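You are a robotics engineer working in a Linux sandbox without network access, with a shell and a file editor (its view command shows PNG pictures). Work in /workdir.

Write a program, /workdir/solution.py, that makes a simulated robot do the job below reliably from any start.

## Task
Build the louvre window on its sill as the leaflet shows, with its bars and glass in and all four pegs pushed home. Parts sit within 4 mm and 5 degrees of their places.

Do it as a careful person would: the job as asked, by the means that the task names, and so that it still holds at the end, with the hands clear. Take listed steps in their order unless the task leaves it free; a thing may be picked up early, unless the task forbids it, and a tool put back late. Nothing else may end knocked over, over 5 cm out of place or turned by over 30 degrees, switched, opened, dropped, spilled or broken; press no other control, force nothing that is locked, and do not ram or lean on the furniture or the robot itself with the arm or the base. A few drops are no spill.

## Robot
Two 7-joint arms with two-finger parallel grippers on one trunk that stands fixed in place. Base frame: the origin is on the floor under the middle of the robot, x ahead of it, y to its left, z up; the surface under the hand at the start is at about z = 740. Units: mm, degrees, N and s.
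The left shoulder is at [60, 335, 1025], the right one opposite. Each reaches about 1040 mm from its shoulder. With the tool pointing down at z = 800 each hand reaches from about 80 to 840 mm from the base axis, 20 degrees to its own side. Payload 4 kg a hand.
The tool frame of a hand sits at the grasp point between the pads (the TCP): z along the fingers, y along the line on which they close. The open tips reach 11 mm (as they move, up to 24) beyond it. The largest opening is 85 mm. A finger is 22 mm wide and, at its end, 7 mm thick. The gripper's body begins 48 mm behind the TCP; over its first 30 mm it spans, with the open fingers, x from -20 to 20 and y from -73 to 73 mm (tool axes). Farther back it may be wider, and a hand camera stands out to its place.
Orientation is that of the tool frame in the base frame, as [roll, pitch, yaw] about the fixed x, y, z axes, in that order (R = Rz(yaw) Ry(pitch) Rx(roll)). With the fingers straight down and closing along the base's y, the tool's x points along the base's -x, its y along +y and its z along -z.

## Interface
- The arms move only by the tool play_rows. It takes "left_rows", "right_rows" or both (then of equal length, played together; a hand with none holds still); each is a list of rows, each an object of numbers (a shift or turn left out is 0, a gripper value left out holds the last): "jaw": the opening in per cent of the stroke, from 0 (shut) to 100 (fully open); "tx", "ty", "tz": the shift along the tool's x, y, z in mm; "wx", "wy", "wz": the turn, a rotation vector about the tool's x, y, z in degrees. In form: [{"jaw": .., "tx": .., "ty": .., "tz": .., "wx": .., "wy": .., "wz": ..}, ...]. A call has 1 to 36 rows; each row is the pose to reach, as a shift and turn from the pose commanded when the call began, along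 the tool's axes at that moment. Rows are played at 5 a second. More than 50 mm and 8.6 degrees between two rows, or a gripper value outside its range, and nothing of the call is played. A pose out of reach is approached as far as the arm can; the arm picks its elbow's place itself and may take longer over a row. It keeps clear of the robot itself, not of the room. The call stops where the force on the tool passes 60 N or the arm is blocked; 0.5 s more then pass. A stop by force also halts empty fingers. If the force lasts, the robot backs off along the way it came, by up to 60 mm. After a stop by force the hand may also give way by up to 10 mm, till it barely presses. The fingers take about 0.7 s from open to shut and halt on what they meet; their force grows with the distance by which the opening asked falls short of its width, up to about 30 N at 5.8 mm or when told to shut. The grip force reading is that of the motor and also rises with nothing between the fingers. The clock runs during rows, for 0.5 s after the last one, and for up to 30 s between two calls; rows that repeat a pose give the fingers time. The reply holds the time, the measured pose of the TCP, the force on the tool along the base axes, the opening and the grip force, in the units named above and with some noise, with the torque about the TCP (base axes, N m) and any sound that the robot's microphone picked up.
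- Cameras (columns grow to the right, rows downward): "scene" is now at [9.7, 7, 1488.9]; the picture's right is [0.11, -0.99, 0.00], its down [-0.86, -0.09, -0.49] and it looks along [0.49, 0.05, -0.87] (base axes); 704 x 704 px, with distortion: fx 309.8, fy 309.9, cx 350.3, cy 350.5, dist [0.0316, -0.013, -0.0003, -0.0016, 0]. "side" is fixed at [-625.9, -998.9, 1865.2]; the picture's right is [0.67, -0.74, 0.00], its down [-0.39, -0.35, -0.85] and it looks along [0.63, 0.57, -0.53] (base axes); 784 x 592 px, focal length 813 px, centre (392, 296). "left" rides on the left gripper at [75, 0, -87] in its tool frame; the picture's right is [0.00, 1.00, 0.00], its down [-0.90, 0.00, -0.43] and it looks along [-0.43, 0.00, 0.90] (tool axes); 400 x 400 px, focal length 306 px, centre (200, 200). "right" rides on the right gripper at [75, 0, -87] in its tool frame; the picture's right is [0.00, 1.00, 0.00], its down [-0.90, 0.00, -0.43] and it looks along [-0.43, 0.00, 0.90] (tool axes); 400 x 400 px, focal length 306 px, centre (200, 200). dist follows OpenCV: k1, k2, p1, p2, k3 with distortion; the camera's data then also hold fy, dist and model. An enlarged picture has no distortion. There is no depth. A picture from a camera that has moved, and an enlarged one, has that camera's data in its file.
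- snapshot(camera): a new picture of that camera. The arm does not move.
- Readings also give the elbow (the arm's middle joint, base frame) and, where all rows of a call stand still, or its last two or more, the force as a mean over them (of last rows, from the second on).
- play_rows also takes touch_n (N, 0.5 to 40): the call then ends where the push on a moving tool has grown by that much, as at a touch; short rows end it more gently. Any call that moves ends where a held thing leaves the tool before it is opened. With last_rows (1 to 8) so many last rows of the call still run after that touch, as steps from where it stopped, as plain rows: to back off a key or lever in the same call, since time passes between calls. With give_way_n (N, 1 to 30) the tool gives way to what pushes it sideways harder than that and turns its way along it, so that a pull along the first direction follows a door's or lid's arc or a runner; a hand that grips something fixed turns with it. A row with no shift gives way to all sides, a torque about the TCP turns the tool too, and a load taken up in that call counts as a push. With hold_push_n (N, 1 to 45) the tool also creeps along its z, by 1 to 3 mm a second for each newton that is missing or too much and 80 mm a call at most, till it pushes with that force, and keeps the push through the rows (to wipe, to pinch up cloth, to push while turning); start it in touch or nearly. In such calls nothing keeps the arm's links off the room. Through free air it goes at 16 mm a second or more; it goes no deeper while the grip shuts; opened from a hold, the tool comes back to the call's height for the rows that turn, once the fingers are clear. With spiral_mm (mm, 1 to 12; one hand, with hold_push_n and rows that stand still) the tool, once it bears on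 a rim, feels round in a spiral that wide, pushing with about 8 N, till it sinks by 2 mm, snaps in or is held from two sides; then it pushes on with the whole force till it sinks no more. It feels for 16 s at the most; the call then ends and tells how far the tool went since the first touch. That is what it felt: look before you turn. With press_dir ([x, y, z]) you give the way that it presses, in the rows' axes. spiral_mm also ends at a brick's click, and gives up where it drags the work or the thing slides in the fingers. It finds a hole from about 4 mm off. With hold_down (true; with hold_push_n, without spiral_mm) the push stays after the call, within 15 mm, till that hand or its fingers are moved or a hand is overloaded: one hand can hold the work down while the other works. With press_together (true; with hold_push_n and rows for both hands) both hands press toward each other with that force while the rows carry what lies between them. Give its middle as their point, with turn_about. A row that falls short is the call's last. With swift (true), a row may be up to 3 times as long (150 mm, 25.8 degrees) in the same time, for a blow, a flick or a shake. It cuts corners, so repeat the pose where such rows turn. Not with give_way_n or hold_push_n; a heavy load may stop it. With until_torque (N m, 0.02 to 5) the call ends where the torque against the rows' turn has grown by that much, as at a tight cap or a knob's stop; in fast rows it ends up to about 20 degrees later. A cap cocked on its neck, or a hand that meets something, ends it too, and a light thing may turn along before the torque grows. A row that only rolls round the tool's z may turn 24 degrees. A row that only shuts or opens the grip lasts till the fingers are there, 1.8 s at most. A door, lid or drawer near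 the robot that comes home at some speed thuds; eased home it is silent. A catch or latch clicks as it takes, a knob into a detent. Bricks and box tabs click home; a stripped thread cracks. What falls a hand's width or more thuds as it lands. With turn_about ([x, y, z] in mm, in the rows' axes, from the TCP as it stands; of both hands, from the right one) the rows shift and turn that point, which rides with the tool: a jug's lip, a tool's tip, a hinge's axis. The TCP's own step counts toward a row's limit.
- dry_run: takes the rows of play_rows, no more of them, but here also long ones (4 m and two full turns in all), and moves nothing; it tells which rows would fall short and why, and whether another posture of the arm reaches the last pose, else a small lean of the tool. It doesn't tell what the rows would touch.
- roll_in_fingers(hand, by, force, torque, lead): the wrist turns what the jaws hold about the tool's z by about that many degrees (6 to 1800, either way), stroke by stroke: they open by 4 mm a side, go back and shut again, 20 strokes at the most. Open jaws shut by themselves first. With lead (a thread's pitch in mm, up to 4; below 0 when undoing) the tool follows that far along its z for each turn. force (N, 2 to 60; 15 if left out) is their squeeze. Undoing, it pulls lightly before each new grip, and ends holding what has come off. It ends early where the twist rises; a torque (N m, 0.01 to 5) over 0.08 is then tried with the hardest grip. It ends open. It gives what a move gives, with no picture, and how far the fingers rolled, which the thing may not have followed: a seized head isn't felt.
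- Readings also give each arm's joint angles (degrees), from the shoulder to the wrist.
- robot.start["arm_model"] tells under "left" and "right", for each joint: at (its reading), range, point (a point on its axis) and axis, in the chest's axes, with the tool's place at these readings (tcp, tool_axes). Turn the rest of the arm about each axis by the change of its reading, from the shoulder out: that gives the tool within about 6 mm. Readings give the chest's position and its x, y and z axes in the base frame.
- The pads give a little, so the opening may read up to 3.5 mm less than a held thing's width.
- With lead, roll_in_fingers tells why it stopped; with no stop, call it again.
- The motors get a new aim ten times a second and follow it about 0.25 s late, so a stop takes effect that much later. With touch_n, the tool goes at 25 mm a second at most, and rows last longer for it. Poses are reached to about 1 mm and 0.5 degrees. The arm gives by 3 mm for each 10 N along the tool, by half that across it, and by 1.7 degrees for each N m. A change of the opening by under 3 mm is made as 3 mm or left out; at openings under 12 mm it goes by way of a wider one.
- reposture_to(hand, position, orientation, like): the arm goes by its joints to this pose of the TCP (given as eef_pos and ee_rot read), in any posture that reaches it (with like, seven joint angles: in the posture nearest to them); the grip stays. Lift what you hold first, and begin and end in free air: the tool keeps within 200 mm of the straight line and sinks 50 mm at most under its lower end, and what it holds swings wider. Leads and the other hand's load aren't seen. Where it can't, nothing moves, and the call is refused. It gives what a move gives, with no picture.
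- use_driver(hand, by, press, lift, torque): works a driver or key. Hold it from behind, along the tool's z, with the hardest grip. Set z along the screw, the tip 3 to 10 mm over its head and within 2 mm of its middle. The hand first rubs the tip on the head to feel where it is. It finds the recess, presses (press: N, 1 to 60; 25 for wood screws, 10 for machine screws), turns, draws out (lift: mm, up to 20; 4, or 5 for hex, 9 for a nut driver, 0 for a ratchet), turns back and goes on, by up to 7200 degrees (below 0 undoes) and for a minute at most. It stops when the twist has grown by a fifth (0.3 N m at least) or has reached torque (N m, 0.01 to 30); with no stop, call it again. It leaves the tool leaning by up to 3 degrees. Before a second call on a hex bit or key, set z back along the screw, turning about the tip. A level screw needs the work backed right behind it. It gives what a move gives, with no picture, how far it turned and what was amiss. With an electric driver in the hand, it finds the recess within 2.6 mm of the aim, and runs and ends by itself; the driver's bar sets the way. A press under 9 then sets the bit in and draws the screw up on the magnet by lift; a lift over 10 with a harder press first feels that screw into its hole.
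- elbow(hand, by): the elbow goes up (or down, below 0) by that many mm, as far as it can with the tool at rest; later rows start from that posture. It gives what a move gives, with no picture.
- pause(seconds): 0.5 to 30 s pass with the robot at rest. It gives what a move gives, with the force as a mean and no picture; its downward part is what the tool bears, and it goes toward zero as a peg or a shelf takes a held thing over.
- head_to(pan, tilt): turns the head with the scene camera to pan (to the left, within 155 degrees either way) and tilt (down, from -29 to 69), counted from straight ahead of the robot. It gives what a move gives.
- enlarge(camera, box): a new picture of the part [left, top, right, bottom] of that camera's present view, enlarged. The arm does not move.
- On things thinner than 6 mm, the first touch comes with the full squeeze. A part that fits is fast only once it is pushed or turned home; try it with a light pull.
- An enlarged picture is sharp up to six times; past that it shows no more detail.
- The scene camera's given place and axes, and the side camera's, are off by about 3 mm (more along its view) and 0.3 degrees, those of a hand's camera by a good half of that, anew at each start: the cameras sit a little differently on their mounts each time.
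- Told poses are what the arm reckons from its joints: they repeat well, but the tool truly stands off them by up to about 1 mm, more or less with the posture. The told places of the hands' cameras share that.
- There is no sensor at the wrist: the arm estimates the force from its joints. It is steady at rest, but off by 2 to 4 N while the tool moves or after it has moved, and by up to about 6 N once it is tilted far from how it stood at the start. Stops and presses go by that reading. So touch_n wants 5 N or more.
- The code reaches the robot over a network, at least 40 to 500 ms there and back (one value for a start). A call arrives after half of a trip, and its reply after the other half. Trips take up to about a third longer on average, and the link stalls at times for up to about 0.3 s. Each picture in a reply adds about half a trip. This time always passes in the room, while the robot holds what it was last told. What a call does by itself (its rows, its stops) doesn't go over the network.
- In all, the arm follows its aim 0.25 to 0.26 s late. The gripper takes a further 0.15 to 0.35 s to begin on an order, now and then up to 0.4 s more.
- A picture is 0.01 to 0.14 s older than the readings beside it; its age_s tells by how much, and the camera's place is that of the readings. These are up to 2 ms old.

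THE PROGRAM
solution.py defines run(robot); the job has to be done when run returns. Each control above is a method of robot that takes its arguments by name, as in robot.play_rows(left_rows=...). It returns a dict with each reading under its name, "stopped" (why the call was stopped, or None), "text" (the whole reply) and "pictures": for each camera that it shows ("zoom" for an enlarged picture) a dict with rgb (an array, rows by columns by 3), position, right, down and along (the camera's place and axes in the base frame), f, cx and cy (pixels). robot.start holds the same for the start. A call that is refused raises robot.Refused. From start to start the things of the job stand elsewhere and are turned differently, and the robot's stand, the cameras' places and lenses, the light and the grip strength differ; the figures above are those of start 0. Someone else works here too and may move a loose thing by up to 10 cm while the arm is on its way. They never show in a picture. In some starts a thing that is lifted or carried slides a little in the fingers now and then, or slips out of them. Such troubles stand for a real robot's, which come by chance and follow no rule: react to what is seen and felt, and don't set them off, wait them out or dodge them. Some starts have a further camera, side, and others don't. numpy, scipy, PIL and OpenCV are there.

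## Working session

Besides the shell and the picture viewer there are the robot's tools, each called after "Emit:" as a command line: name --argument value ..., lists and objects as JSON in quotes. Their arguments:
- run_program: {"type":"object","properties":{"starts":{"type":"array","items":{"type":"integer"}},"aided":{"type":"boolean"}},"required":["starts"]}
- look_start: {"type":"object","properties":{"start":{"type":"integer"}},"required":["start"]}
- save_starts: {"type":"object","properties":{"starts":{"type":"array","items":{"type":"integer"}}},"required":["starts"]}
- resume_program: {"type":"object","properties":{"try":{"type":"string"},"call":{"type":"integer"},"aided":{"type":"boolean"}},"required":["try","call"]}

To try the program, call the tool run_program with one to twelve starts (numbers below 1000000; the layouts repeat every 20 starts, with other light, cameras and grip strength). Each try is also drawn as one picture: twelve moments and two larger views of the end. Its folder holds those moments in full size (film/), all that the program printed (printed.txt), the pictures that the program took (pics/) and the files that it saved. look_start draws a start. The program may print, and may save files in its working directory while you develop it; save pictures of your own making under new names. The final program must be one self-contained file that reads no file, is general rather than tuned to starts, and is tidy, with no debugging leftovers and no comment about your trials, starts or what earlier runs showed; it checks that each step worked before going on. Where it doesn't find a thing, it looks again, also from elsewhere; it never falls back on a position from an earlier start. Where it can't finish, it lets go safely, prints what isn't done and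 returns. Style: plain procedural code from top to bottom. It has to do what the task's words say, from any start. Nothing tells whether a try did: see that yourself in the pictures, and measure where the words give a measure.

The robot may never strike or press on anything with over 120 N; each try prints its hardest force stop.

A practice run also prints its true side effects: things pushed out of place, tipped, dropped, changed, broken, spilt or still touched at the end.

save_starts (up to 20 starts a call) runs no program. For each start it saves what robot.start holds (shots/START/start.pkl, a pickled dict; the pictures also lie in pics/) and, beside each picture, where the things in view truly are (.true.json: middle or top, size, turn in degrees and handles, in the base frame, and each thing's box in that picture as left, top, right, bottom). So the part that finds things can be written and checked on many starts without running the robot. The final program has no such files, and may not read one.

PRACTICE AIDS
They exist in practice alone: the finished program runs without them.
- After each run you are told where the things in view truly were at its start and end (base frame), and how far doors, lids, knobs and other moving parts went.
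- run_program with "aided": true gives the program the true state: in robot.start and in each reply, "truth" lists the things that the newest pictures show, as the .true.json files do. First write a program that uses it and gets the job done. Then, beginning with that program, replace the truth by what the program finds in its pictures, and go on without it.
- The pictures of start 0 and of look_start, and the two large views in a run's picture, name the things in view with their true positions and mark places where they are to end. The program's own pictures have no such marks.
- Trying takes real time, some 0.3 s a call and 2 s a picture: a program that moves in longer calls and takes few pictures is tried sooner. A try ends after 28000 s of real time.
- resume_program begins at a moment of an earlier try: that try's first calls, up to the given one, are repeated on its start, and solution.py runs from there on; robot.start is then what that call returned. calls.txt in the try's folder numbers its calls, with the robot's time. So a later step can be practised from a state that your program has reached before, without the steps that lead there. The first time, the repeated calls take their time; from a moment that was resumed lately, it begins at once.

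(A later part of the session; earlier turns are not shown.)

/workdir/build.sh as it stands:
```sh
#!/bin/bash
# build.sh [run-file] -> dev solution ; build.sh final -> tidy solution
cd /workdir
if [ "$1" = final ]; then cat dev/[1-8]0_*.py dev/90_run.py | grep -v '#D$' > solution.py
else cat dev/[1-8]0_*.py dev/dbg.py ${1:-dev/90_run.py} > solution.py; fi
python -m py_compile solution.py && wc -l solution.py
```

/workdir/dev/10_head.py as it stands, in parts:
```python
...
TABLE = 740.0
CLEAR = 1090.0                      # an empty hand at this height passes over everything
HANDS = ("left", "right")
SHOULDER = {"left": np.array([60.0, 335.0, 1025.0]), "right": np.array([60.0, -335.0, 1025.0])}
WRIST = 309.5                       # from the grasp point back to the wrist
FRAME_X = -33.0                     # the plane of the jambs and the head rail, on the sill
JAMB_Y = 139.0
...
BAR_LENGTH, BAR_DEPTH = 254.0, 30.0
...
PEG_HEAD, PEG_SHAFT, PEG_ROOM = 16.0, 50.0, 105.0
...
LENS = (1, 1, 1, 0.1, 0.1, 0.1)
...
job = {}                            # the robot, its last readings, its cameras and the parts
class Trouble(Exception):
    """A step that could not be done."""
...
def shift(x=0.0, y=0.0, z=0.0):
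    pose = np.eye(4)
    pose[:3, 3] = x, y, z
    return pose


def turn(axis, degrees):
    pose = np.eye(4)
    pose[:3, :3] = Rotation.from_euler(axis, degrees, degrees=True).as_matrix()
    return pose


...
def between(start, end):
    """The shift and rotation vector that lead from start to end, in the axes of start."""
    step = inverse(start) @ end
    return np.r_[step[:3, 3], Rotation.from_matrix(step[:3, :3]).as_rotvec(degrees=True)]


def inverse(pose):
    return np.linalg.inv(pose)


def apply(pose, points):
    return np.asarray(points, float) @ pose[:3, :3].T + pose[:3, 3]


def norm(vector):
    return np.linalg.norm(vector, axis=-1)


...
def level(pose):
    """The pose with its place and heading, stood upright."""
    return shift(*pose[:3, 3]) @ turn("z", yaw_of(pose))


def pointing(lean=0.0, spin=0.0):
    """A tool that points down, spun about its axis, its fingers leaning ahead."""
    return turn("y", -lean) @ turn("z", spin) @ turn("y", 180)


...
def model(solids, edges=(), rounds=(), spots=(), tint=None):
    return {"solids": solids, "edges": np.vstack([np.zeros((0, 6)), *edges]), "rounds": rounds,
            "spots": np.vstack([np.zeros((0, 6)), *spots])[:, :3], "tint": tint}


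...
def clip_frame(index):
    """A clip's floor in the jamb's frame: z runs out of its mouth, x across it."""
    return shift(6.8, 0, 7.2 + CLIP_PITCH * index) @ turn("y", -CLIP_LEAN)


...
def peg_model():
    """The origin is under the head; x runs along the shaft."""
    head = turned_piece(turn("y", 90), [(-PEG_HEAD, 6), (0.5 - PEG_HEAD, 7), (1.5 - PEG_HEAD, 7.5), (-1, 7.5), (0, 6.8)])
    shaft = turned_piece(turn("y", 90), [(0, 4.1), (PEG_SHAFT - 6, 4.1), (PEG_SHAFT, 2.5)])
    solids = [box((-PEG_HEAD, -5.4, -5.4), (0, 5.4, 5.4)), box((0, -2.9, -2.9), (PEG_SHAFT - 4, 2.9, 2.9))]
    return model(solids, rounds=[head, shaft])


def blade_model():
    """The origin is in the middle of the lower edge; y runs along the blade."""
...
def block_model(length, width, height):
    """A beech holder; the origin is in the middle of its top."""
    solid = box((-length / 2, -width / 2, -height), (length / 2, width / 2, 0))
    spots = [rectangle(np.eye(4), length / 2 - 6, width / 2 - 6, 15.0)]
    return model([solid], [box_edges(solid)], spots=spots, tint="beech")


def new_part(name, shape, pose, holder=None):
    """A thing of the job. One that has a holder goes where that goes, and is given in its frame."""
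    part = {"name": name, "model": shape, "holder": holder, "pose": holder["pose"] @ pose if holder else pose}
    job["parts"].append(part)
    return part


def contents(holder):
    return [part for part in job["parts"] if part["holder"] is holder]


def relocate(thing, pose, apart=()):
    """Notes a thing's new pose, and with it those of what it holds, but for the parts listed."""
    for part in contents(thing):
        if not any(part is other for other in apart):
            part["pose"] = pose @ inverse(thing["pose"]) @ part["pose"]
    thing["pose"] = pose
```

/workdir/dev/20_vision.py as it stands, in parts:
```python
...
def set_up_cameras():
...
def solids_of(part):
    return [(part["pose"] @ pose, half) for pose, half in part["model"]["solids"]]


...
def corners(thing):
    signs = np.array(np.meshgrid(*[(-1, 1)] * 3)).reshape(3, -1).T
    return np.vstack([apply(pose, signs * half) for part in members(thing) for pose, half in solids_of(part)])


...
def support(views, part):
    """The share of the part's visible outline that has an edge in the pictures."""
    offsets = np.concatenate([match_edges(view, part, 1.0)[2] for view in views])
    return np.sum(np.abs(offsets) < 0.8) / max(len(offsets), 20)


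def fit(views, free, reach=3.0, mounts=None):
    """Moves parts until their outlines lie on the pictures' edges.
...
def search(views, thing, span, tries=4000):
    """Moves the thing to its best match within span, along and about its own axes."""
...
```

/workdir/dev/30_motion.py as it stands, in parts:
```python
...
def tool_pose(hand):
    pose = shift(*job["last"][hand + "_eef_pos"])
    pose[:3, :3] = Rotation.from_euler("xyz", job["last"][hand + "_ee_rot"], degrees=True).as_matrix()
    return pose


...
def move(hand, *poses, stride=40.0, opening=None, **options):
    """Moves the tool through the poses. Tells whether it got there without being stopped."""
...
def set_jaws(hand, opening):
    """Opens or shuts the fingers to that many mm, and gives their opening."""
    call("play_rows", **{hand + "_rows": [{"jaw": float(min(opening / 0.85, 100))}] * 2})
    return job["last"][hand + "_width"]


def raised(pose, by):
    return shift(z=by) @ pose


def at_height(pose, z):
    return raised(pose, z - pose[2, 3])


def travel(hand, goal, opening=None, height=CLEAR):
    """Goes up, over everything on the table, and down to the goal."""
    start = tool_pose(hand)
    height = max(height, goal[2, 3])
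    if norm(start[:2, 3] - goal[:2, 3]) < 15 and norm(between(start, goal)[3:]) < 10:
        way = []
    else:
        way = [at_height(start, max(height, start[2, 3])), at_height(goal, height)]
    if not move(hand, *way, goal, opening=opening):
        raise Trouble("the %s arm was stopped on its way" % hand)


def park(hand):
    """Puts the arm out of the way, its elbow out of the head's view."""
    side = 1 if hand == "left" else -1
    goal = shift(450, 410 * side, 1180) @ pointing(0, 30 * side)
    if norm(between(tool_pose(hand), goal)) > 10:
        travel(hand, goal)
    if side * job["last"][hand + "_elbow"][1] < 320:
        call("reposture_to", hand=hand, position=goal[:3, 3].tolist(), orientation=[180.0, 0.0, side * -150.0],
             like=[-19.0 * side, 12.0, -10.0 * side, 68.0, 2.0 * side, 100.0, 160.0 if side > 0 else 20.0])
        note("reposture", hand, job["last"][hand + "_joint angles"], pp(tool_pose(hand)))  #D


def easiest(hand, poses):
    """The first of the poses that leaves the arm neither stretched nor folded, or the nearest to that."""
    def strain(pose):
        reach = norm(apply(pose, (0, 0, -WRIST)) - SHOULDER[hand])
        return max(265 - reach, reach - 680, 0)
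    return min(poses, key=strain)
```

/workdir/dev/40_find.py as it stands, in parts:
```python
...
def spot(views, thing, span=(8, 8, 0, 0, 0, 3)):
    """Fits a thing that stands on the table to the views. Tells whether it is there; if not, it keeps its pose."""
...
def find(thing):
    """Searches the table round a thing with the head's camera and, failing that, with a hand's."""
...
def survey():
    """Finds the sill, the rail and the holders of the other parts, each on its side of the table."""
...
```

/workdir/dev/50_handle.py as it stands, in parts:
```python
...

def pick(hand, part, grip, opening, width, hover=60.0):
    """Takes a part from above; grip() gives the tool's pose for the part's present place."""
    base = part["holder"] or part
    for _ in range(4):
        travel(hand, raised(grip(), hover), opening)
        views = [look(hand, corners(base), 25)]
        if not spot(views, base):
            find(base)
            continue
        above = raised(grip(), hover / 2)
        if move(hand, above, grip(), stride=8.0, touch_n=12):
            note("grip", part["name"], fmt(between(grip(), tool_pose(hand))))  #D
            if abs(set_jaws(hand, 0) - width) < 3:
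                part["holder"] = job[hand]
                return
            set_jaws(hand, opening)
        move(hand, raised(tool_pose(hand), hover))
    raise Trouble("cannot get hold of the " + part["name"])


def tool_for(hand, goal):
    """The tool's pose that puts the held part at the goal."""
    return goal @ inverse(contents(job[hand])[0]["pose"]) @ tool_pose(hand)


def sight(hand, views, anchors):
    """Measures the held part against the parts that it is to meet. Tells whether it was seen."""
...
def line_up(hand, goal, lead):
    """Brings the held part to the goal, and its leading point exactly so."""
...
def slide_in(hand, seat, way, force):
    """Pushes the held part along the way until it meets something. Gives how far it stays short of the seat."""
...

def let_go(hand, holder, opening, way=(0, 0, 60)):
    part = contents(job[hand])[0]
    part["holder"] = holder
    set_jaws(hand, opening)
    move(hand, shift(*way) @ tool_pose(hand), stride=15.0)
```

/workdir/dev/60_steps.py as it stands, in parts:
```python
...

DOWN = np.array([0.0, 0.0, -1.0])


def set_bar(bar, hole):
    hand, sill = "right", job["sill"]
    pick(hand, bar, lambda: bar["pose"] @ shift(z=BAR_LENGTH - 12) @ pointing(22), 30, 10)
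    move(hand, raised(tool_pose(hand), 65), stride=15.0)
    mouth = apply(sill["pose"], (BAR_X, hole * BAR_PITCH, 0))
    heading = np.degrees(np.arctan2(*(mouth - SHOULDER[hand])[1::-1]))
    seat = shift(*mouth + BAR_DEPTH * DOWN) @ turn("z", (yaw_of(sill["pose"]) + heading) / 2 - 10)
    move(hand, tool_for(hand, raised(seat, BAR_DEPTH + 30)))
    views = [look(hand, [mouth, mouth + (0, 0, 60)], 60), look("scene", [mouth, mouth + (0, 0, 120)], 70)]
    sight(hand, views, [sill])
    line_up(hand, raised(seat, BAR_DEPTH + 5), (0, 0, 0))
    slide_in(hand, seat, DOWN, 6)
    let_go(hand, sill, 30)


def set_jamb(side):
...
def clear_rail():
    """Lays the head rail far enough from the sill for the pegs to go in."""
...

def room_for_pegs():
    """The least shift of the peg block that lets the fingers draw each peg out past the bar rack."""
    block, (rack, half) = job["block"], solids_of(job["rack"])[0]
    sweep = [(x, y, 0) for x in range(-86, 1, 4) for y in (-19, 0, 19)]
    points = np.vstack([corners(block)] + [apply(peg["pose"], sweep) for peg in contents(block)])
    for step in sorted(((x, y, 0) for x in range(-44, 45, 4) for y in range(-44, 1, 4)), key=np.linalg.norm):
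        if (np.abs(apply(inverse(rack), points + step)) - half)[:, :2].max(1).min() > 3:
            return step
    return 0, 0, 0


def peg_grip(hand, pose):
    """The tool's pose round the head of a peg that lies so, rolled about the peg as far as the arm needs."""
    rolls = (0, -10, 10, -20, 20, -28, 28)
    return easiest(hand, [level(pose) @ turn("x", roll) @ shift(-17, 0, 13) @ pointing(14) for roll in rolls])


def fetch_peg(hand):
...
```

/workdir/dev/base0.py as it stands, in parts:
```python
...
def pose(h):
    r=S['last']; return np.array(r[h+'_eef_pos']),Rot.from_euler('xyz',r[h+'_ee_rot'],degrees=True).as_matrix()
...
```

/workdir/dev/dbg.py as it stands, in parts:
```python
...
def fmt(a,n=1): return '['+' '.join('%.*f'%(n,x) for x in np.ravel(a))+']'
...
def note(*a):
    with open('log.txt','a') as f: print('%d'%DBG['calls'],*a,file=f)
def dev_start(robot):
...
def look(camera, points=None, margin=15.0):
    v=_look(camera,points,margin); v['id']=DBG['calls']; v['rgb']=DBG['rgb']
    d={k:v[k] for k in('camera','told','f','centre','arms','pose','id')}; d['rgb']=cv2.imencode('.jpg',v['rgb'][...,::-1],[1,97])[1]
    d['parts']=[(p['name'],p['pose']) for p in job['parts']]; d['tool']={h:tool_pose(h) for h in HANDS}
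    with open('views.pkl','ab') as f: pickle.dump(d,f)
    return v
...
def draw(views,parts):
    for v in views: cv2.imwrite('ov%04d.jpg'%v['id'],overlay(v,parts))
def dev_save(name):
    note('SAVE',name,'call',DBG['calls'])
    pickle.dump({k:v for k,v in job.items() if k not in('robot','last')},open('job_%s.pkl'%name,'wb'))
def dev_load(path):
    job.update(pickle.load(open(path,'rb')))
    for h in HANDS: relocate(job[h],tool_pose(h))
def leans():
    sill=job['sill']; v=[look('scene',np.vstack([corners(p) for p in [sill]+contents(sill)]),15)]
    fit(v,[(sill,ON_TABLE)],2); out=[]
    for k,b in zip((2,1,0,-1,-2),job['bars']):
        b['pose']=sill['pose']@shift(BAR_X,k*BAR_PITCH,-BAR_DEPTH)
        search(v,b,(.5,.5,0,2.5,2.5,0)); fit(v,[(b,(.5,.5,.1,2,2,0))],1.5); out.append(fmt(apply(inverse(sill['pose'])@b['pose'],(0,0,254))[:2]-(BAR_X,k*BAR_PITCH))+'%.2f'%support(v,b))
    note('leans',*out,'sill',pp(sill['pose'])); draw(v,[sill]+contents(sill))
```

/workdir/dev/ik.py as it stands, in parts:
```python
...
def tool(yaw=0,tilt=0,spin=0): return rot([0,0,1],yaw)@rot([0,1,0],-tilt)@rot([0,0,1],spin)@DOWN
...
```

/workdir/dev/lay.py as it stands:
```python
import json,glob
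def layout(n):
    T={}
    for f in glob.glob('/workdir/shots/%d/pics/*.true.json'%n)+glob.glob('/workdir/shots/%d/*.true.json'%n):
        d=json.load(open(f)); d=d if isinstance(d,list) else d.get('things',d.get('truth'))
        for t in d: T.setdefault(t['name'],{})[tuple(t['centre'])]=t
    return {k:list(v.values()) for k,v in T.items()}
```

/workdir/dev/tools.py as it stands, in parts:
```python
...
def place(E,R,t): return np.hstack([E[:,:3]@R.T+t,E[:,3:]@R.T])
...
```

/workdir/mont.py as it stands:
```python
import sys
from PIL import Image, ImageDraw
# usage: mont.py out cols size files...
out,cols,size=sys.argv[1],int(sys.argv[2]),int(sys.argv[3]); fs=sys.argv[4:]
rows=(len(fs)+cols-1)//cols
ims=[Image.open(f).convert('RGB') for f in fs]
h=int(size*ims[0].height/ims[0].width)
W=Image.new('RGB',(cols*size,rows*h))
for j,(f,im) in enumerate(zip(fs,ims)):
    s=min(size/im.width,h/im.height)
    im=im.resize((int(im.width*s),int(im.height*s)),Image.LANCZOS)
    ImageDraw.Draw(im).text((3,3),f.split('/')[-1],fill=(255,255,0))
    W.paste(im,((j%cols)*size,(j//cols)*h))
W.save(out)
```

View /tmp/a.png

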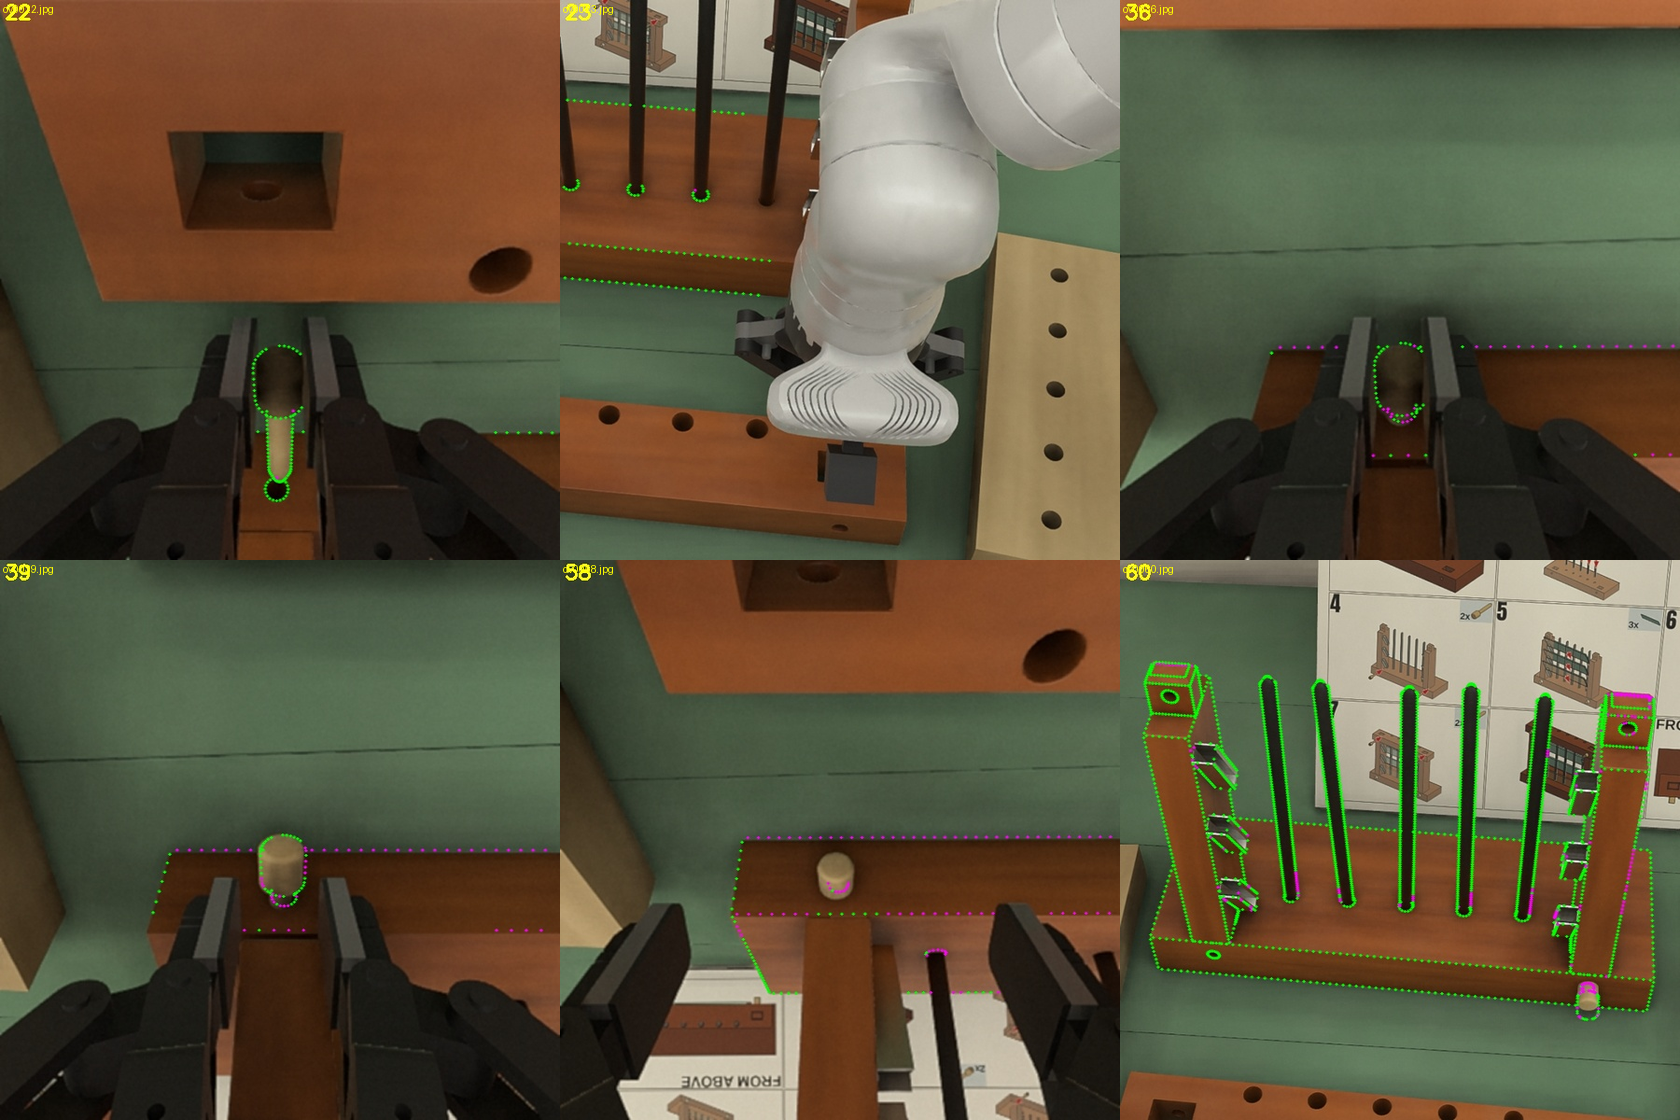

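```bash
cd /workdir; python - <<'E'
s=open('dev/30_motion.py').read()
a=s.index('def travel('); b=s.index('def park(')
s=s[:a]+'''def travel(hand, goal, opening=None, height=CLEAR):
    """Goes up, over everything on the table, and down to the goal."""
    start = tool_pose(hand)
    way = [at_height(pose, max(height, pose[2, 3])) for pose in (start, goal)]
    if norm(start[:2, 3] - goal[:2, 3]) < 15 and norm(between(start, goal)[3:]) < 10:
        way = []
    if not move(hand, *way, goal, opening=opening):
        raise Trouble("the %s arm was stopped on its way" % hand)


'''+s[b:]
open('dev/30_motion.py','w').write(s)
s=open('dev/50_handle.py').read()
a=s.index('def pick('); b=s.index('def tool_for')
s=s[:a]+'''def backed(tool, by):
    """The tool's pose, drawn back upward in the plane between its fingers."""
    way = UP - tool[:3, 1] * tool[2, 1]
    return shift(*way * by / norm(way)) @ tool


def pick(hand, part, grip, opening, width, hover=60.0):
    """Takes a part from above; grip() gives the tool's pose for the part's present place."""
    base = part["holder"] or part
    for _ in range(4):
        travel(hand, backed(grip(), hover), opening)
        views = [look(hand, corners(base), 25)]
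        if not spot(views, base):
            find(base)
            continue
        draw(views, [base] + contents(base))  #D
        move(hand, backed(grip(), 50))
        if move(hand, grip(), stride=5.0, touch_n=10):
            note("grip", part["name"], fmt(between(grip(), tool_pose(hand))), job["last"][hand + "_joint angles"])  #D
            if abs(set_jaws(hand, 0) - width) < 3:
                part["holder"] = job[hand]
                return
            set_jaws(hand, opening)
        move(hand, backed(tool_pose(hand), hover))
    raise Trouble("cannot get hold of the " + part["name"])


'''+s[b:]
a=s.index('def let_go')
s=s[:a]+'''def let_go(hand, holder, opening, back=60.0):
    contents(job[hand])[0]["holder"] = holder
    set_jaws(hand, opening)
    move(hand, backed(tool_pose(hand), back), stride=15.0)
'''
open('dev/50_handle.py','w').write(s)
s=open('dev/10_head.py').read()
s=s.replace('HANDS = (','UP = np.array([0.0, 0.0, 1.0])\nHANDS = (',1)
open('dev/10_head.py','w').write(s)
s=open('dev/60_steps.py').read()
s=s.replace('''DOWN = np.array([0.0, 0.0, -1.0])


''','').replace('mouth + BAR_DEPTH * DOWN','mouth - BAR_DEPTH * UP').replace('DOWN','-UP')
s=s.replace('shift(-17, 0, 13) @ pointing(14)','shift(-18, 0, 12) @ pointing(16)')
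s=s.replace('''    rolls = (0, -10, 10, -20, 20, -28, 28)
''','').replace('for roll in rolls','for roll in ROLLS')
s=s.replace('def peg_grip','ROLLS = (0, -10, 10, -20, 20, -28, 28)\n\n\ndef peg_grip')
s+='''

def peg_seat(beam, side):
    solid, half = beam["model"]["solids"][0]
    return beam["pose"] @ shift(-half[0], side * JAMB_Y, -15 if beam is job["sill"] else -16)


def set_peg(beam, side):
    hand = "right"
    peg = fetch_peg(hand)
    travel(hand, peg_grip(hand, peg_seat(beam, side) @ shift(-PEG_SHAFT - 15)))
    sight(hand, [look(hand, corners(peg), 45)], [beam])
    seat = peg_seat(beam, side) @ turn("x", between(level(peg["pose"]), peg["pose"])[3])
    way = seat[:3, 0]
    line_up(hand, seat @ shift(-PEG_SHAFT - 3), (PEG_SHAFT, 0, 0))
    slide_in(hand, seat @ shift(-12), way, 6)
    let_go(hand, beam, 24, 35)
    seat = peg_seat(beam, side)
    ready = easiest(hand, [seat @ turn("x", roll) @ shift(-PEG_HEAD - 18) @ pointing(30) @ shift(11, 0, -24) for roll in ROLLS])
    move(hand, backed(ready, 35), opening=0)
    move(hand, ready, stride=10.0)
    move(hand, shift(*way * 25) @ tool_pose(hand), stride=1.0, touch_n=6)
    note("pushed", fmt(apply(inverse(seat) @ tool_pose(hand), (-11, 0, 24))), job["last"][hand + "_joint angles"])  #D
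    relocate(peg, seat)
    move(hand, ready, backed(ready, 40), stride=15.0)
    set_jaws(hand, 60)
    views = [look(hand, corners(peg), 45)]
    fit(views, [(beam, np.zeros(6))], 2.5, {hand: LENS})
    search(views, peg, (15, 0, 0, 0, 0, 0), 300)
    fit(views, [(peg, (2, 0.5, 0.2, 0, 0, 0))], 1.5)
    note("peg", fmt(between(seat, peg["pose"])), "%.2f" % support(views, peg)); draw(views, [beam, peg])  #D


def find_blades():
    crate = new_part("rack of glass", model([]), shift(550, 450, TABLE + 10) @ turn("z", 0))
    job["blades"] = [new_part("glass blade", blade_model(), shift(0, y) @ turn("z", 90), crate) for y in (-36, 0, 36)]
    find(crate)


def set_blade(blade, index):
    hand, sill = "left", job["sill"]
    pick(hand, blade, lambda: blade["pose"] @ shift(z=64) @ pointing(0, 90), 24, 5, hover=170)
    move(hand, raised(tool_pose(hand), 90), stride=15.0)
    seat = sill["pose"] @ shift(FRAME_X) @ clip_frame(index)
    way = -seat[:3, 2]
    travel(hand, tool_for(hand, seat @ shift(z=125)), height=1110)
    move(hand, tool_for(hand, seat @ shift(z=90)), stride=15.0)
    views = [look("scene", np.vstack([corners(blade), apply(seat, [(0, -150, 0), (0, 150, 0)])]), 15), look(hand)]
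    sight(hand, views, [sill, *job["jambs"].values()])
    line_up(hand, seat @ shift(z=80), (0, 0, 0))
    slide_in(hand, seat, way, 6)
    blade["holder"] = sill
    set_jaws(hand, 16)
    move(hand, tool_pose(hand) @ shift(z=-70), stride=15.0)
'''
open('dev/60_steps.py','w').write(s)
E
cat > dev/t7.py <<'E'
def run(robot):
    job.clear(); job.update(robot=robot,last=dict(robot.start),parts=[]); dev_start(robot)
    set_up_cameras(); survey()
    for bar, hole in zip(job["bars"], (2, 1, 0, -1, -2)): set_bar(bar, hole)
    park("right")
    sill=job['sill']
    for side in (1,-1): set_jamb(side); job['jambs'][side]['pose']=sill['pose']@shift(FRAME_X,side*JAMB_Y)
    clear_rail(); park("left"); dev_save("jambs")
    for side in (1,-1): set_peg(sill,side)
    park("right"); leans(); dev_save("pegs")
    find_blades()
    for k,b in enumerate(job['blades']): set_blade(b,k)
    park("left"); leans(); dev_save("blades")
E
./build.sh dev/t7.py
```

```text
944 solution.py
```

Emit:
run_program --starts '[21]'

```text
start 21: the program crashed; ended at 266 s after 168 calls; force stops 0; side effects: none; picture: runs/010_start21/film.png
truly, at the start (base frame, mm): window sill middle [602.0, 60.0, 760.0], turned -92.0 degrees; left jamb middle [464.0, 300.0, 885.0], turned -87.0 degrees; right jamb middle [583.0, 319.0, 885.0], turned -87.0 degrees; burglar bar middle [372.0, -192.0, 875.0], turned -99.0 degrees; burglar bar middle [415.0, -193.0, 875.0], turned -99.0 degrees; burglar bar middle [455.0, -205.0, 875.0], turned -99.0 degrees; burglar bar middle [498.0, -206.0, 875.0], turned -99.0 degrees; burglar bar middle [537.0, -217.0, 875.0], turned -99.0 degrees; glass blade middle [488.0, 497.0, 788.0], turned -14.0 degrees; glass blade middle [479.0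, 463.0, 788.0], turned -14.0 degrees; glass blade middle [470.0, 428.0, 788.0], turned -14.0 degrees; head rail middle [443.0, 63.0, 756.0], turned -79.0 degrees; frame peg middle [421.0, -322.0, 763.0], turned -117.0 degrees; frame peg middle [407.0, -350.0, 763.0], turned -117.0 degrees; frame peg middle [393.0, -379.0, 763.0], turned -117.0 degrees; frame peg middle [378.0, -407.0, 763.0], turned -117.0 degrees
truly, at the end (base frame, mm): window sill middle [602.0, 60.0, 760.0], turned -92.0 degrees; left jamb middle [573.0, 193.0, 885.0], turned -92.0 degrees; right jamb middle [563.0, -71.0, 885.0], turned -92.0 degrees; burglar bar middle [590.0, 148.0, 877.0], turned -83.0 degrees; burglar bar middle [588.0, 107.0, 877.0], turned -81.0 degrees; burglar bar middle [586.0, 61.0, 877.0], turned -82.0 degrees; burglar bar middle [585.0, 19.0, 877.0], turned -84.0 degrees; burglar bar middle [586.0, -28.0, 877.0], turned -86.0 degrees; glass blade middle [488.0, 497.0, 788.0], turned -14.0 degrees; glass blade middle [479.0, 463.0, 788.0], turned -14.0 degrees; glass blade middle [470.0, 428.0, 788.0], turned -14.0 degrees; head rail middle [404.0, 64.0, 756.0], turned -92.0 degrees; frame peg middle [423.0, -323.0, 763.0], turned -115.0 degrees; frame peg middle [409.0, -352.0, 763.0], turned -115.0 degrees; frame peg middle [395.0, -381.0, 763.0], turned -115.0 degrees; frame peg middle [381.0, -410.0, 763.0], turned -115.0 degrees
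Traceback (most recent call last):
  File "solution.py", line 940, in run
    for side in (1,-1): set_peg(sill,side)
                        ~~~~~~~^^^^^^^^^^^
  File "solution.py", line 831, in set_peg
    peg = fetch_peg(hand)
  File "solution.py", line 816, in fetch_peg
    pick(hand, peg, lambda: peg["pose"] @ inverse(out()) @ peg_grip(hand, out()), 24, 15, hover=100)
    ~~~~^^^^^^^^^^^^^^^^^^^^^^^^^^^^^^^^^^^^^^^^^^^^^^^^^^^^^^^^^^^^^^^^^^^^^^^^^^^^^^^^^^^^^^^^^^^^
  File "solution.py", line 697, in pick
    raise Trouble("cannot get hold of the " + part["name"])
<run_path>.Trouble: cannot get hold of the peg
```

```bash
cd /workdir/runs/010_start21; awk '$1>140' log.txt | cut -c1-170; grep SHORT log.txt; python /workdir/mont.py /tmp/a.png 2 600 $(ls ov* | tail -2)
```

```text
142 grip head rail [-0.3 0.0 -0.0 0.1 0.0 0.0] [25.5, 44.1, -14.1, 101.7, 16.8, 36.2, 29.8]
145    > play_rows ('l', '[404.3 65.0 766.2]', '[-1.9 -0.7 -1.6]', 57.9) stopped in row 10 (left hand): the force on the tool changed by as much as was asked; the command
145 in [0.08 -0.23 0.10 -0.00 -0.00 0.08] [-1.9 -0.7 -1.6]
148 SAVE jambs call 148
150 spot peg block [150] [410.7 -368.7 777.0][-0.00 -0.00 -26.54] [0.2 -0.0 -0.0 0.0 0.0 -0.1] 0.96
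152    > play_rows ('r', '[355.8 -374.4 796.5]', '[-1.7 1.8 3.7]', 24.0) stopped in row 7 (right hand): the force on the tool changed by as much as was asked; the command
155 spot peg block [155] [410.8 -368.9 777.0][-0.00 -0.00 -26.32] [0.2 -0.1 -0.0 0.0 0.0 0.2] 0.94
157    > play_rows ('r', '[356.3 -376.1 796.1]', '[-1.7 2.2 5.2]', 24.0) stopped in row 8 (right hand): the force on the tool changed by as much as was asked; the command
160 spot peg block [160] [411.6 -370.0 777.0][-0.00 -0.00 -25.63] [1.2 -0.6 -0.0 0.0 0.0 0.7] 0.93
162    > play_rows ('r', '[356.3 -378.0 795.9]', '[-1.1 1.3 3.2]', 24.0) stopped in row 8 (right hand): the force on the tool changed by as much as was asked; the command
165 spot peg block [165] [412.1 -370.0 777.0][-0.00 -0.00 -25.51] [0.4 0.2 -0.0 0.0 0.0 0.1] 0.94
167    > play_rows ('r', '[356.8 -378.1 795.8]', '[-0.1 0.7 4.8]', 23.7) stopped in row 8 (right hand): the force on the tool changed by as much as was asked; the command
```

View /tmp/a.png

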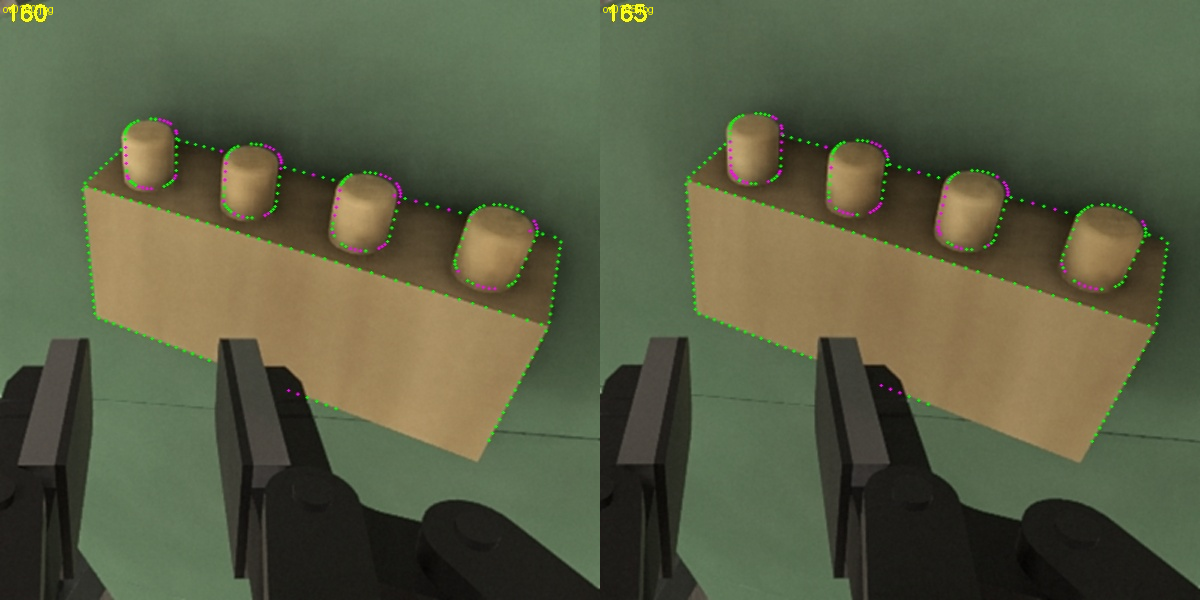

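```bash
cd /workdir; python - <<'E'
s=open('dev/30_motion.py').read()
a=s.index('def easiest(')
s=s[:a]+'''def strain(hand, pose):
    """How far the arm would be stretched or folded beyond its easy reach."""
    reach = norm(apply(pose, (0, 0, -WRIST)) - SHOULDER[hand])
    return max(255 - reach, reach - 680, 0)
'''
open('dev/30_motion.py','w').write(s)
s=open('dev/60_steps.py').read()
a=s.index('def room_for_pegs'); b=s.index('def peg_seat')
s=s[:a]+'''ROLLS = (0, -10, 10, -19, 19, -27, 27)
PEG_GRIP = shift(-19, 0, 12) @ pointing(14)


def rolled(hand, axis, tool):
    """The tool's pose in the frame of a peg's axis, rolled about that as far as the arm needs."""
    return min((axis @ turn("x", roll) @ tool for roll in ROLLS), key=lambda pose: strain(hand, pose))


def gap_to_rack(points):
    pose, half = solids_of(job["rack"])[0]
    return (np.abs(apply(inverse(pose), points)) - half)[:, :2].max(1).min()


def next_peg(hand):
    """An end peg of the block and a grip on it, rolled away from the other pegs as far as the arm needs."""
    pegs = contents(job["block"])
    choices = [(pegs[0 if roll >= 0 else -1], turn("x", roll) @ PEG_GRIP) for roll in ROLLS]

    def cost(choice):
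        tool = choice[0]["pose"] @ choice[1]
        fingers = apply(tool, [(x, y, z) for x in (-11, 11) for y in (-21, 21) for z in (-5, 24)])
        drawn = choice[0]["pose"] @ shift(-PEG_SHAFT - 6) @ choice[1]
        return strain(hand, drawn) + 20 * max(-gap_to_rack(fingers), 0)
    return min(choices, key=cost)


def room_for_pegs(pegs):
    """The least shift of the peg block that lets the fingers draw each peg out past the bar rack."""
    sweep = [(x, y, 0) for x in range(-88, 1, 4) for y in (-21, 0, 21)]
    points = np.vstack([corners(job["block"])] + [apply(peg["pose"], sweep) for peg in pegs])
    steps = sorted(((x, y, 0) for x in range(-44, 45, 2) for y in range(-44, 1, 2)), key=np.linalg.norm)
    return next((step for step in steps if gap_to_rack(points + step) > 1), (0, 0, 0))


def fetch_peg(hand):
    block = job["block"]
    peg, grip = next_peg(hand)
    pick(hand, peg, lambda: peg["pose"] @ grip, 22, 15, hover=100)
    aside = shift(*room_for_pegs([peg] + contents(block)))
    note("aside", fmt(aside[:3, 3]), job["last"][hand + "_joint angles"])  #D
    relocate(block, aside @ block["pose"])
    move(hand, aside @ tool_pose(hand), tool_for(hand, aside @ peg["pose"] @ shift(-PEG_SHAFT - 6)), stride=6.0)
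    peg["pose"] = peg["pose"] @ grip @ inverse(PEG_GRIP)
    return peg


'''+s[b:]
s=s.replace('''peg_grip(hand, peg_seat(beam, side) @ shift(-PEG_SHAFT - 15)))''','''rolled(hand, peg_seat(beam, side) @ shift(-PEG_SHAFT - 15), PEG_GRIP))''')
s=s.replace('''easiest(hand, [seat @ turn("x", roll) @ shift(-PEG_HEAD - 18) @ pointing(30) @ shift(11, 0, -24) for roll in ROLLS])''','''rolled(hand, seat, shift(-PEG_HEAD - 18) @ pointing(30) @ shift(11, 0, -24))''')
open('dev/60_steps.py','w').write(s)
E
python - <<'E'
exec(open('/workdir/dev/off.py').read()); exec(open('/workdir/dev/lay.py').read())
for n in range(20):
    T=layout(n); job.clear(); job['parts']=[]
    g=T['frame peg']; bars=T['burglar bar']; c=np.mean([b['centre'] for b in bars],0)
    job['rack']=new_part('rack',block_model(220,80,40),shift(c[0],c[1],780)@turn('z',bars[0]['yaw']+90))
    c=np.mean([t['centre'] for t in g],0); block=job['block']=new_part('b',block_model(55,128,37),shift(c[0],c[1],777)@turn('z',g[0]['yaw']+90)@shift(10.5))
    for y in(-48,-16,16,48): new_part('peg%d'%y,peg_model(),shift(-27.5,y,-14),block)
    out=[]
    for i in range(4):
        peg,grip=next_peg('right'); st=room_for_pegs(contents(block)); relocate(block,shift(*st)@block['pose']); peg['holder']=None
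        out.append('%s r%d d%d %s'%(peg['name'],round(between(np.eye(4),grip@inverse(PEG_GRIP))[3]),norm(apply(peg['pose']@shift(-56)@grip,(0,0,-WRIST))-SHOULDER['right']),st[:2] if any(st) else ''))
    print(n,out)
E
cat > dev/t8.py <<'E'
def run(robot):
    job.clear(); job.update(robot=robot,last=dict(robot.start),parts=[]); dev_start(robot)
    dev_load('/workdir/runs/010_start21/job_jambs.pkl'); sill=job['sill']
    for side in (1,-1): set_peg(sill,side)
    park("right"); leans(); dev_save("pegs")
    find_blades()
    for k,b in enumerate(job['blades']): set_blade(b,k)
    park("left"); leans(); dev_save("blades")
E
./build.sh dev/t8.py
```

```text
0 ['peg-48 r0 d378 ', 'peg-16 r0 d392 ', 'peg16 r0 d408 ', 'peg48 r0 d425 ']
1 ['peg48 r-10 d278 ', 'peg16 r-19 d289 ', 'peg-16 r-19 d262 ', 'peg-48 r-27 d267 ']
2 ['peg-48 r0 d368 ', 'peg-16 r0 d345 ', 'peg16 r0 d322 ', 'peg48 r0 d302 ']
3 ['peg-48 r0 d306 ', 'peg-16 r0 d286 ', 'peg16 r0 d268 ', 'peg48 r10 d280 ']
4 ['peg-48 r0 d406 (0, -38)', 'peg-16 r0 d402 ', 'peg16 r0 d401 ', 'peg48 r0 d403 ']
5 ['peg-48 r0 d401 ', 'peg-16 r0 d409 ', 'peg16 r0 d420 ', 'peg48 r0 d433 ']
6 ['peg-48 r0 d312 ', 'peg-16 r0 d312 ', 'peg16 r0 d315 ', 'peg48 r0 d321 ']
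7 ['peg-48 r0 d302 ', 'peg-16 r0 d276 ', 'peg16 r10 d293 ', 'peg48 r10 d268 ']
8 ['peg-48 r0 d379 (-2, -2)', 'peg-16 r0 d391 ', 'peg16 r0 d405 ', 'peg48 r0 d421 ']
9 ['peg-48 r0 d461 ', 'peg-16 r0 d441 ', 'peg16 r0 d422 ', 'peg48 r0 d406 ']
10 ['peg48 r-10 d314 ', 'peg16 r-10 d288 ', 'peg-16 r-10 d263 ', 'peg-48 r-19 d273 ']
11 ['peg-48 r0 d271 (0, -10)', 'peg-16 r0 d284 ', 'peg16 r0 d301 ', 'peg48 r0 d319 ']
12 ['peg-48 r0 d381 (0, -20)', 'peg-16 r0 d394 ', 'peg16 r0 d409 ', 'peg48 r0 d426 ']
13 ['peg-48 r0 d316 ', 'peg-16 r0 d300 ', 'peg16 r0 d286 ', 'peg48 r0 d276 ']
14 ['peg48 r-10 d290 ', 'peg16 r-10 d267 ', 'peg-16 r-19 d276 ', 'peg-48 r-27 d280 ']
15 ['peg-48 r0 d391 ', 'peg-16 r0 d391 ', 'peg16 r0 d394 ', 'peg48 r0 d399 ']
16 ['peg-48 r0 d421 ', 'peg-16 r0 d400 ', 'peg16 r0 d379 ', 'peg48 r0 d361 ']
17 ['peg-48 r0 d320 ', 'peg-16 r0 d294 ', 'peg16 r0 d268 ', 'peg48 r10 d285 ']
18 ['peg-48 r0 d321 ', 'peg-16 r0 d329 ', 'peg16 r0 d340 ', 'peg48 r0 d353 ']
19 ['peg-48 r10 d284 ', 'peg-16 r10 d259 ', 'peg16 r19 d269 ', 'peg48 r27 d274 ']
953 solution.py
```

Emit:
resume_program --try "010_start21" --call 148

```text
start 21: the program ran to its end; ended at 446 s after 94 calls; force stops 0; side effects: none; picture: runs/011_start21/film.png
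truly, at the start (base frame, mm): window sill middle [602.0, 60.0, 760.0], turned -92.0 degrees; left jamb middle [464.0, 300.0, 885.0], turned -87.0 degrees; right jamb middle [583.0, 319.0, 885.0], turned -87.0 degrees; burglar bar middle [372.0, -192.0, 875.0], turned -99.0 degrees; burglar bar middle [415.0, -193.0, 875.0], turned -99.0 degrees; burglar bar middle [455.0, -205.0, 875.0], turned -99.0 degrees; burglar bar middle [498.0, -206.0, 875.0], turned -99.0 degrees; burglar bar middle [537.0, -217.0, 875.0], turned -99.0 degrees; glass blade middle [488.0, 497.0, 788.0], turned -14.0 degrees; glass blade middle [479.0, 463.0, 788.0], turned -14.0 degrees; glass blade middle [470.0, 428.0, 788.0], turned -14.0 degrees; head rail middle [443.0, 63.0, 756.0], turned -79.0 degrees; frame peg middle [421.0, -322.0, 763.0], turned -117.0 degrees; frame peg middle [407.0, -350.0, 763.0], turned -117.0 degrees; frame peg middle [393.0, -379.0, 763.0], turned -117.0 degrees; frame peg middle [378.0, -407.0, 763.0], turned -117.0 degrees
truly, at the end (base frame, mm): window sill middle [602.0, 60.0, 760.0], turned -92.0 degrees; left jamb middle [573.0, 193.0, 885.0], turned -92.0 degrees; right jamb middle [564.0, -71.0, 885.0], turned -92.0 degrees; burglar bar middle [590.0, 148.0, 877.0], turned -83.0 degrees; burglar bar middle [588.0, 107.0, 877.0], turned -81.0 degrees; burglar bar middle [586.0, 61.0, 877.0], turned -82.0 degrees; burglar bar middle [585.0, 19.0, 877.0], turned -83.0 degrees; burglar bar middle [586.0, -28.0, 877.0], turned -86.0 degrees; glass blade middle [557.0, 61.0, 951.0], turned -92.0 degrees; glass blade middle [557.0, 61.0, 885.0], turned -92.0 degrees; glass blade middle [557.0, 62.0, 819.0], turned -92.0 degrees; head rail middle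 [404.0, 64.0, 756.0], turned -92.0 degrees; frame peg middle [562.0, 201.0, 764.0], turned -92.0 degrees; frame peg middle [552.0, -77.0, 764.0], turned -92.0 degrees; frame peg middle [392.0, -379.0, 763.0], turned -116.0 degrees; frame peg middle [378.0, -408.0, 763.0], turned -116.0 degrees
```

```bash
cd /workdir/runs/011_start21; grep -v 'force on the tool changed' log.txt | cut -c1-215; ls ov* | tr '\n' ' '; python /workdir/mont.py /tmp/a.png 3 560 $(ls ov* | sed -n '3p;8,10p;15p;17p')
```

```text
2 spot peg block [2] [410.9 -368.8 777.0][-0.00 -0.00 -26.49] [0.5 -0.0 -0.0 0.0 0.0 -0.0] 0.98
4 grip peg [-0.1 0.5 0.3 -0.0 -0.2 0.4] [-14.1, 45.7, -49.2, 131.6, 79.6, 51.3, 57.0]
5 aside [0.0 0.0 0.0] [-14.1, 45.7, -49.2, 131.6, 79.6, 51.3, 57.0]
8 sight [8] [1.4 0.8 -3.6 -1.0 1.5 1.0] held [0.96] anchors [0.85] ['[0.43 -0.30 0.14 0.01 0.01 -0.01]']
10 lined [-0.00 0.36 -0.05] [-0.38 0.03 -0.05] [38.6, 70.2, -52.3, 60.7, 68.9, 70.5, 87.0]
11 in [0.92 0.36 0.70 -0.38 -0.07 -0.05] [0.9 0.9 1.2]
16 pushed [-15.8 -0.5 -0.5] [42.9, 67.5, -43.3, 66.7, 79.1, 66.6, 75.1]
19 peg [-0.6 0.5 -0.0 0.0 0.0 -0.0] 1.00
21 spot peg block [21] [410.3 -368.6 777.0][-0.00 -0.00 -26.43] [-0.6 -0.0 -0.0 0.0 0.0 0.1] 0.97
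23 grip peg [-0.0 0.9 0.4 0.1 -0.0 -0.2] [-6.1, 44.4, -39.7, 129.8, 72.4, 52.5, 63.8]
24 aside [0.0 0.0 0.0] [-6.2, 44.2, -39.8, 129.6, 71.9, 52.6, 63.9]
27 sight [27] [1.0 1.6 -3.1 1.0 1.6 0.9] held [1.00] anchors [0.80] ['[0.52 -0.43 0.19 0.02 0.02 -0.01]']
30 lined [-0.82 0.35 0.26] [0.12 -0.15 -0.11] [10.5, 48.2, -42.4, 112.0, 74.3, 41.8, 76.1]
31 in [3.33 0.66 0.42 0.12 -0.45 -0.12] [-2.0 1.5 1.7]
36 pushed [-16.3 -0.7 -0.3] [24.8, 44.2, -24.9, 117.9, 96.7, 36.5, 48.4]
39 peg [-0.6 0.2 0.0 -0.0 0.0 0.0] 1.00
41 leans [-4.7 0.2]0.96 [-5.4 6.0]0.95 [-5.6 0.3]0.99 [-4.7 4.7]0.98 [0.7 -0.2]0.93 sill [602.0 60.5 780.0][0.00 0.00 -1.95]
41 SAVE pegs call 41
42 spot rack of glass [42] [478.5 462.9 750.0][0.00 0.00 -14.09] [-71.5 12.9 -0.0 0.0 0.0 -14.1] 0.84
43 spot rack of glass [43] [478.1 463.2 750.0][0.00 0.00 -14.11] [-0.4 0.1 -0.0 -0.0 0.0 -0.0] 0.97
45 spot rack of glass [45] [479.0 463.3 750.0][0.00 0.00 -14.08] [0.9 0.3 0.0 0.0 -0.0 0.0] 0.93
47 grip glass blade [-0.2 -0.1 -0.2 -0.3 0.2 0.1] [-27.9, 35.7, -20.2, 108.9, 18.2, 38.5, 11.1]
53 sight [52, 53] [-0.4 0.5 -1.4 0.2 0.6 -0.5] held [1.00 1.00] anchors [0.96 0.79 0.92 0.24 0.90 0.00] ['[0.28 0.31 0.18 0.02 -0.01 0.02]', '[0.00 0.03 0.47 -0.01 0.03 -0.02]']
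54 lined [0.50 0.26 -0.13] [-0.06 -0.25 0.22] [15.8, 29.8, -36.4, 110.6, 66.0, 41.3, -4.3]
56 in [0.93 0.54 0.22 -0.33 -0.25 0.15] [-0.8 0.5 -1.9]
60 spot rack of glass [60] [479.0 463.5 750.0][0.00 0.00 -14.13] [-0.1 0.2 0.0 -0.0 -0.0 -0.1] 0.94
62 grip glass blade [-0.1 0.3 0.1 -0.0 0.1 0.1] [-31.8, 37.3, -20.6, 105.5, 19.0, 40.5, 14.6]
68 sight [67, 68] [-0.2 0.7 1.6 -0.0 0.1 0.4] held [0.88 1.00] anchors [0.88 0.76 0.76 0.37 0.90 0.50] ['[0.28 0.24 -0.08 0.01 -0.01 0.00]', '[0.08 -0.14 0.05 -0.00 0.02 -0.02]']
71 lined [-0.25 0.36 -0.33] [0.29 -0.29 -0.17] [10.6, 24.0, -43.2, 105.5, 55.3, 48.0, 7.7]
73 in [-0.33 -0.36 -2.92 -0.07 -0.39 -0.19] [-2.1 0.2 1.7]
77 spot rack of glass [77] [479.3 463.2 750.0][0.00 0.00 -14.14] [0.3 -0.2 -0.0 -0.0 -0.0 -0.0] 0.99
79 grip glass blade [-0.1 -0.3 -0.6 0.2 -0.1 0.1] [-35.9, 39.3, -21.8, 101.3, 20.4, 43.2, 17.7]
85 sight [84, 85] [-1.1 0.1 5.3 -0.2 0.2 0.3] held [0.89 1.00] anchors [0.85 0.51 0.76 0.37 0.88 0.47] ['[0.34 0.36 -0.65 0.02 -0.00 -0.01]', '[0.10 0.13 -0.12 -0.02 0.03 -0.03]']
88 lined [-0.47 0.33 -0.09] [0.16 0.04 0.00] [5.3, 20.0, -50.3, 97.5, 47.1, 57.1, 18.1]
90 in [0.76 -0.80 -1.65 -0.11 -0.06 -0.07] [-3.4 1.0 3.3]
94 leans [-4.7 0.1]0.86 [-5.4 6.1]0.89 [-5.6 0.2]0.89 [-4.8 4.7]0.86 [0.7 -0.1]0.78 sill [602.1 60.5 780.0][0.00 0.00 -1.96]
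94 SAVE blades call 94
ov0002.jpg ov0008.jpg ov0019.jpg ov0021.jpg ov0027.jpg ov0039.jpg ov0041.jpg ov0045.jpg ov0052.jpg ov0053.jpg ov0060.jpg ov0067.jpg ov0068.jpg ov0077.jpg ov0084.jpg ov0085.jpg ov0094.jpg 
```

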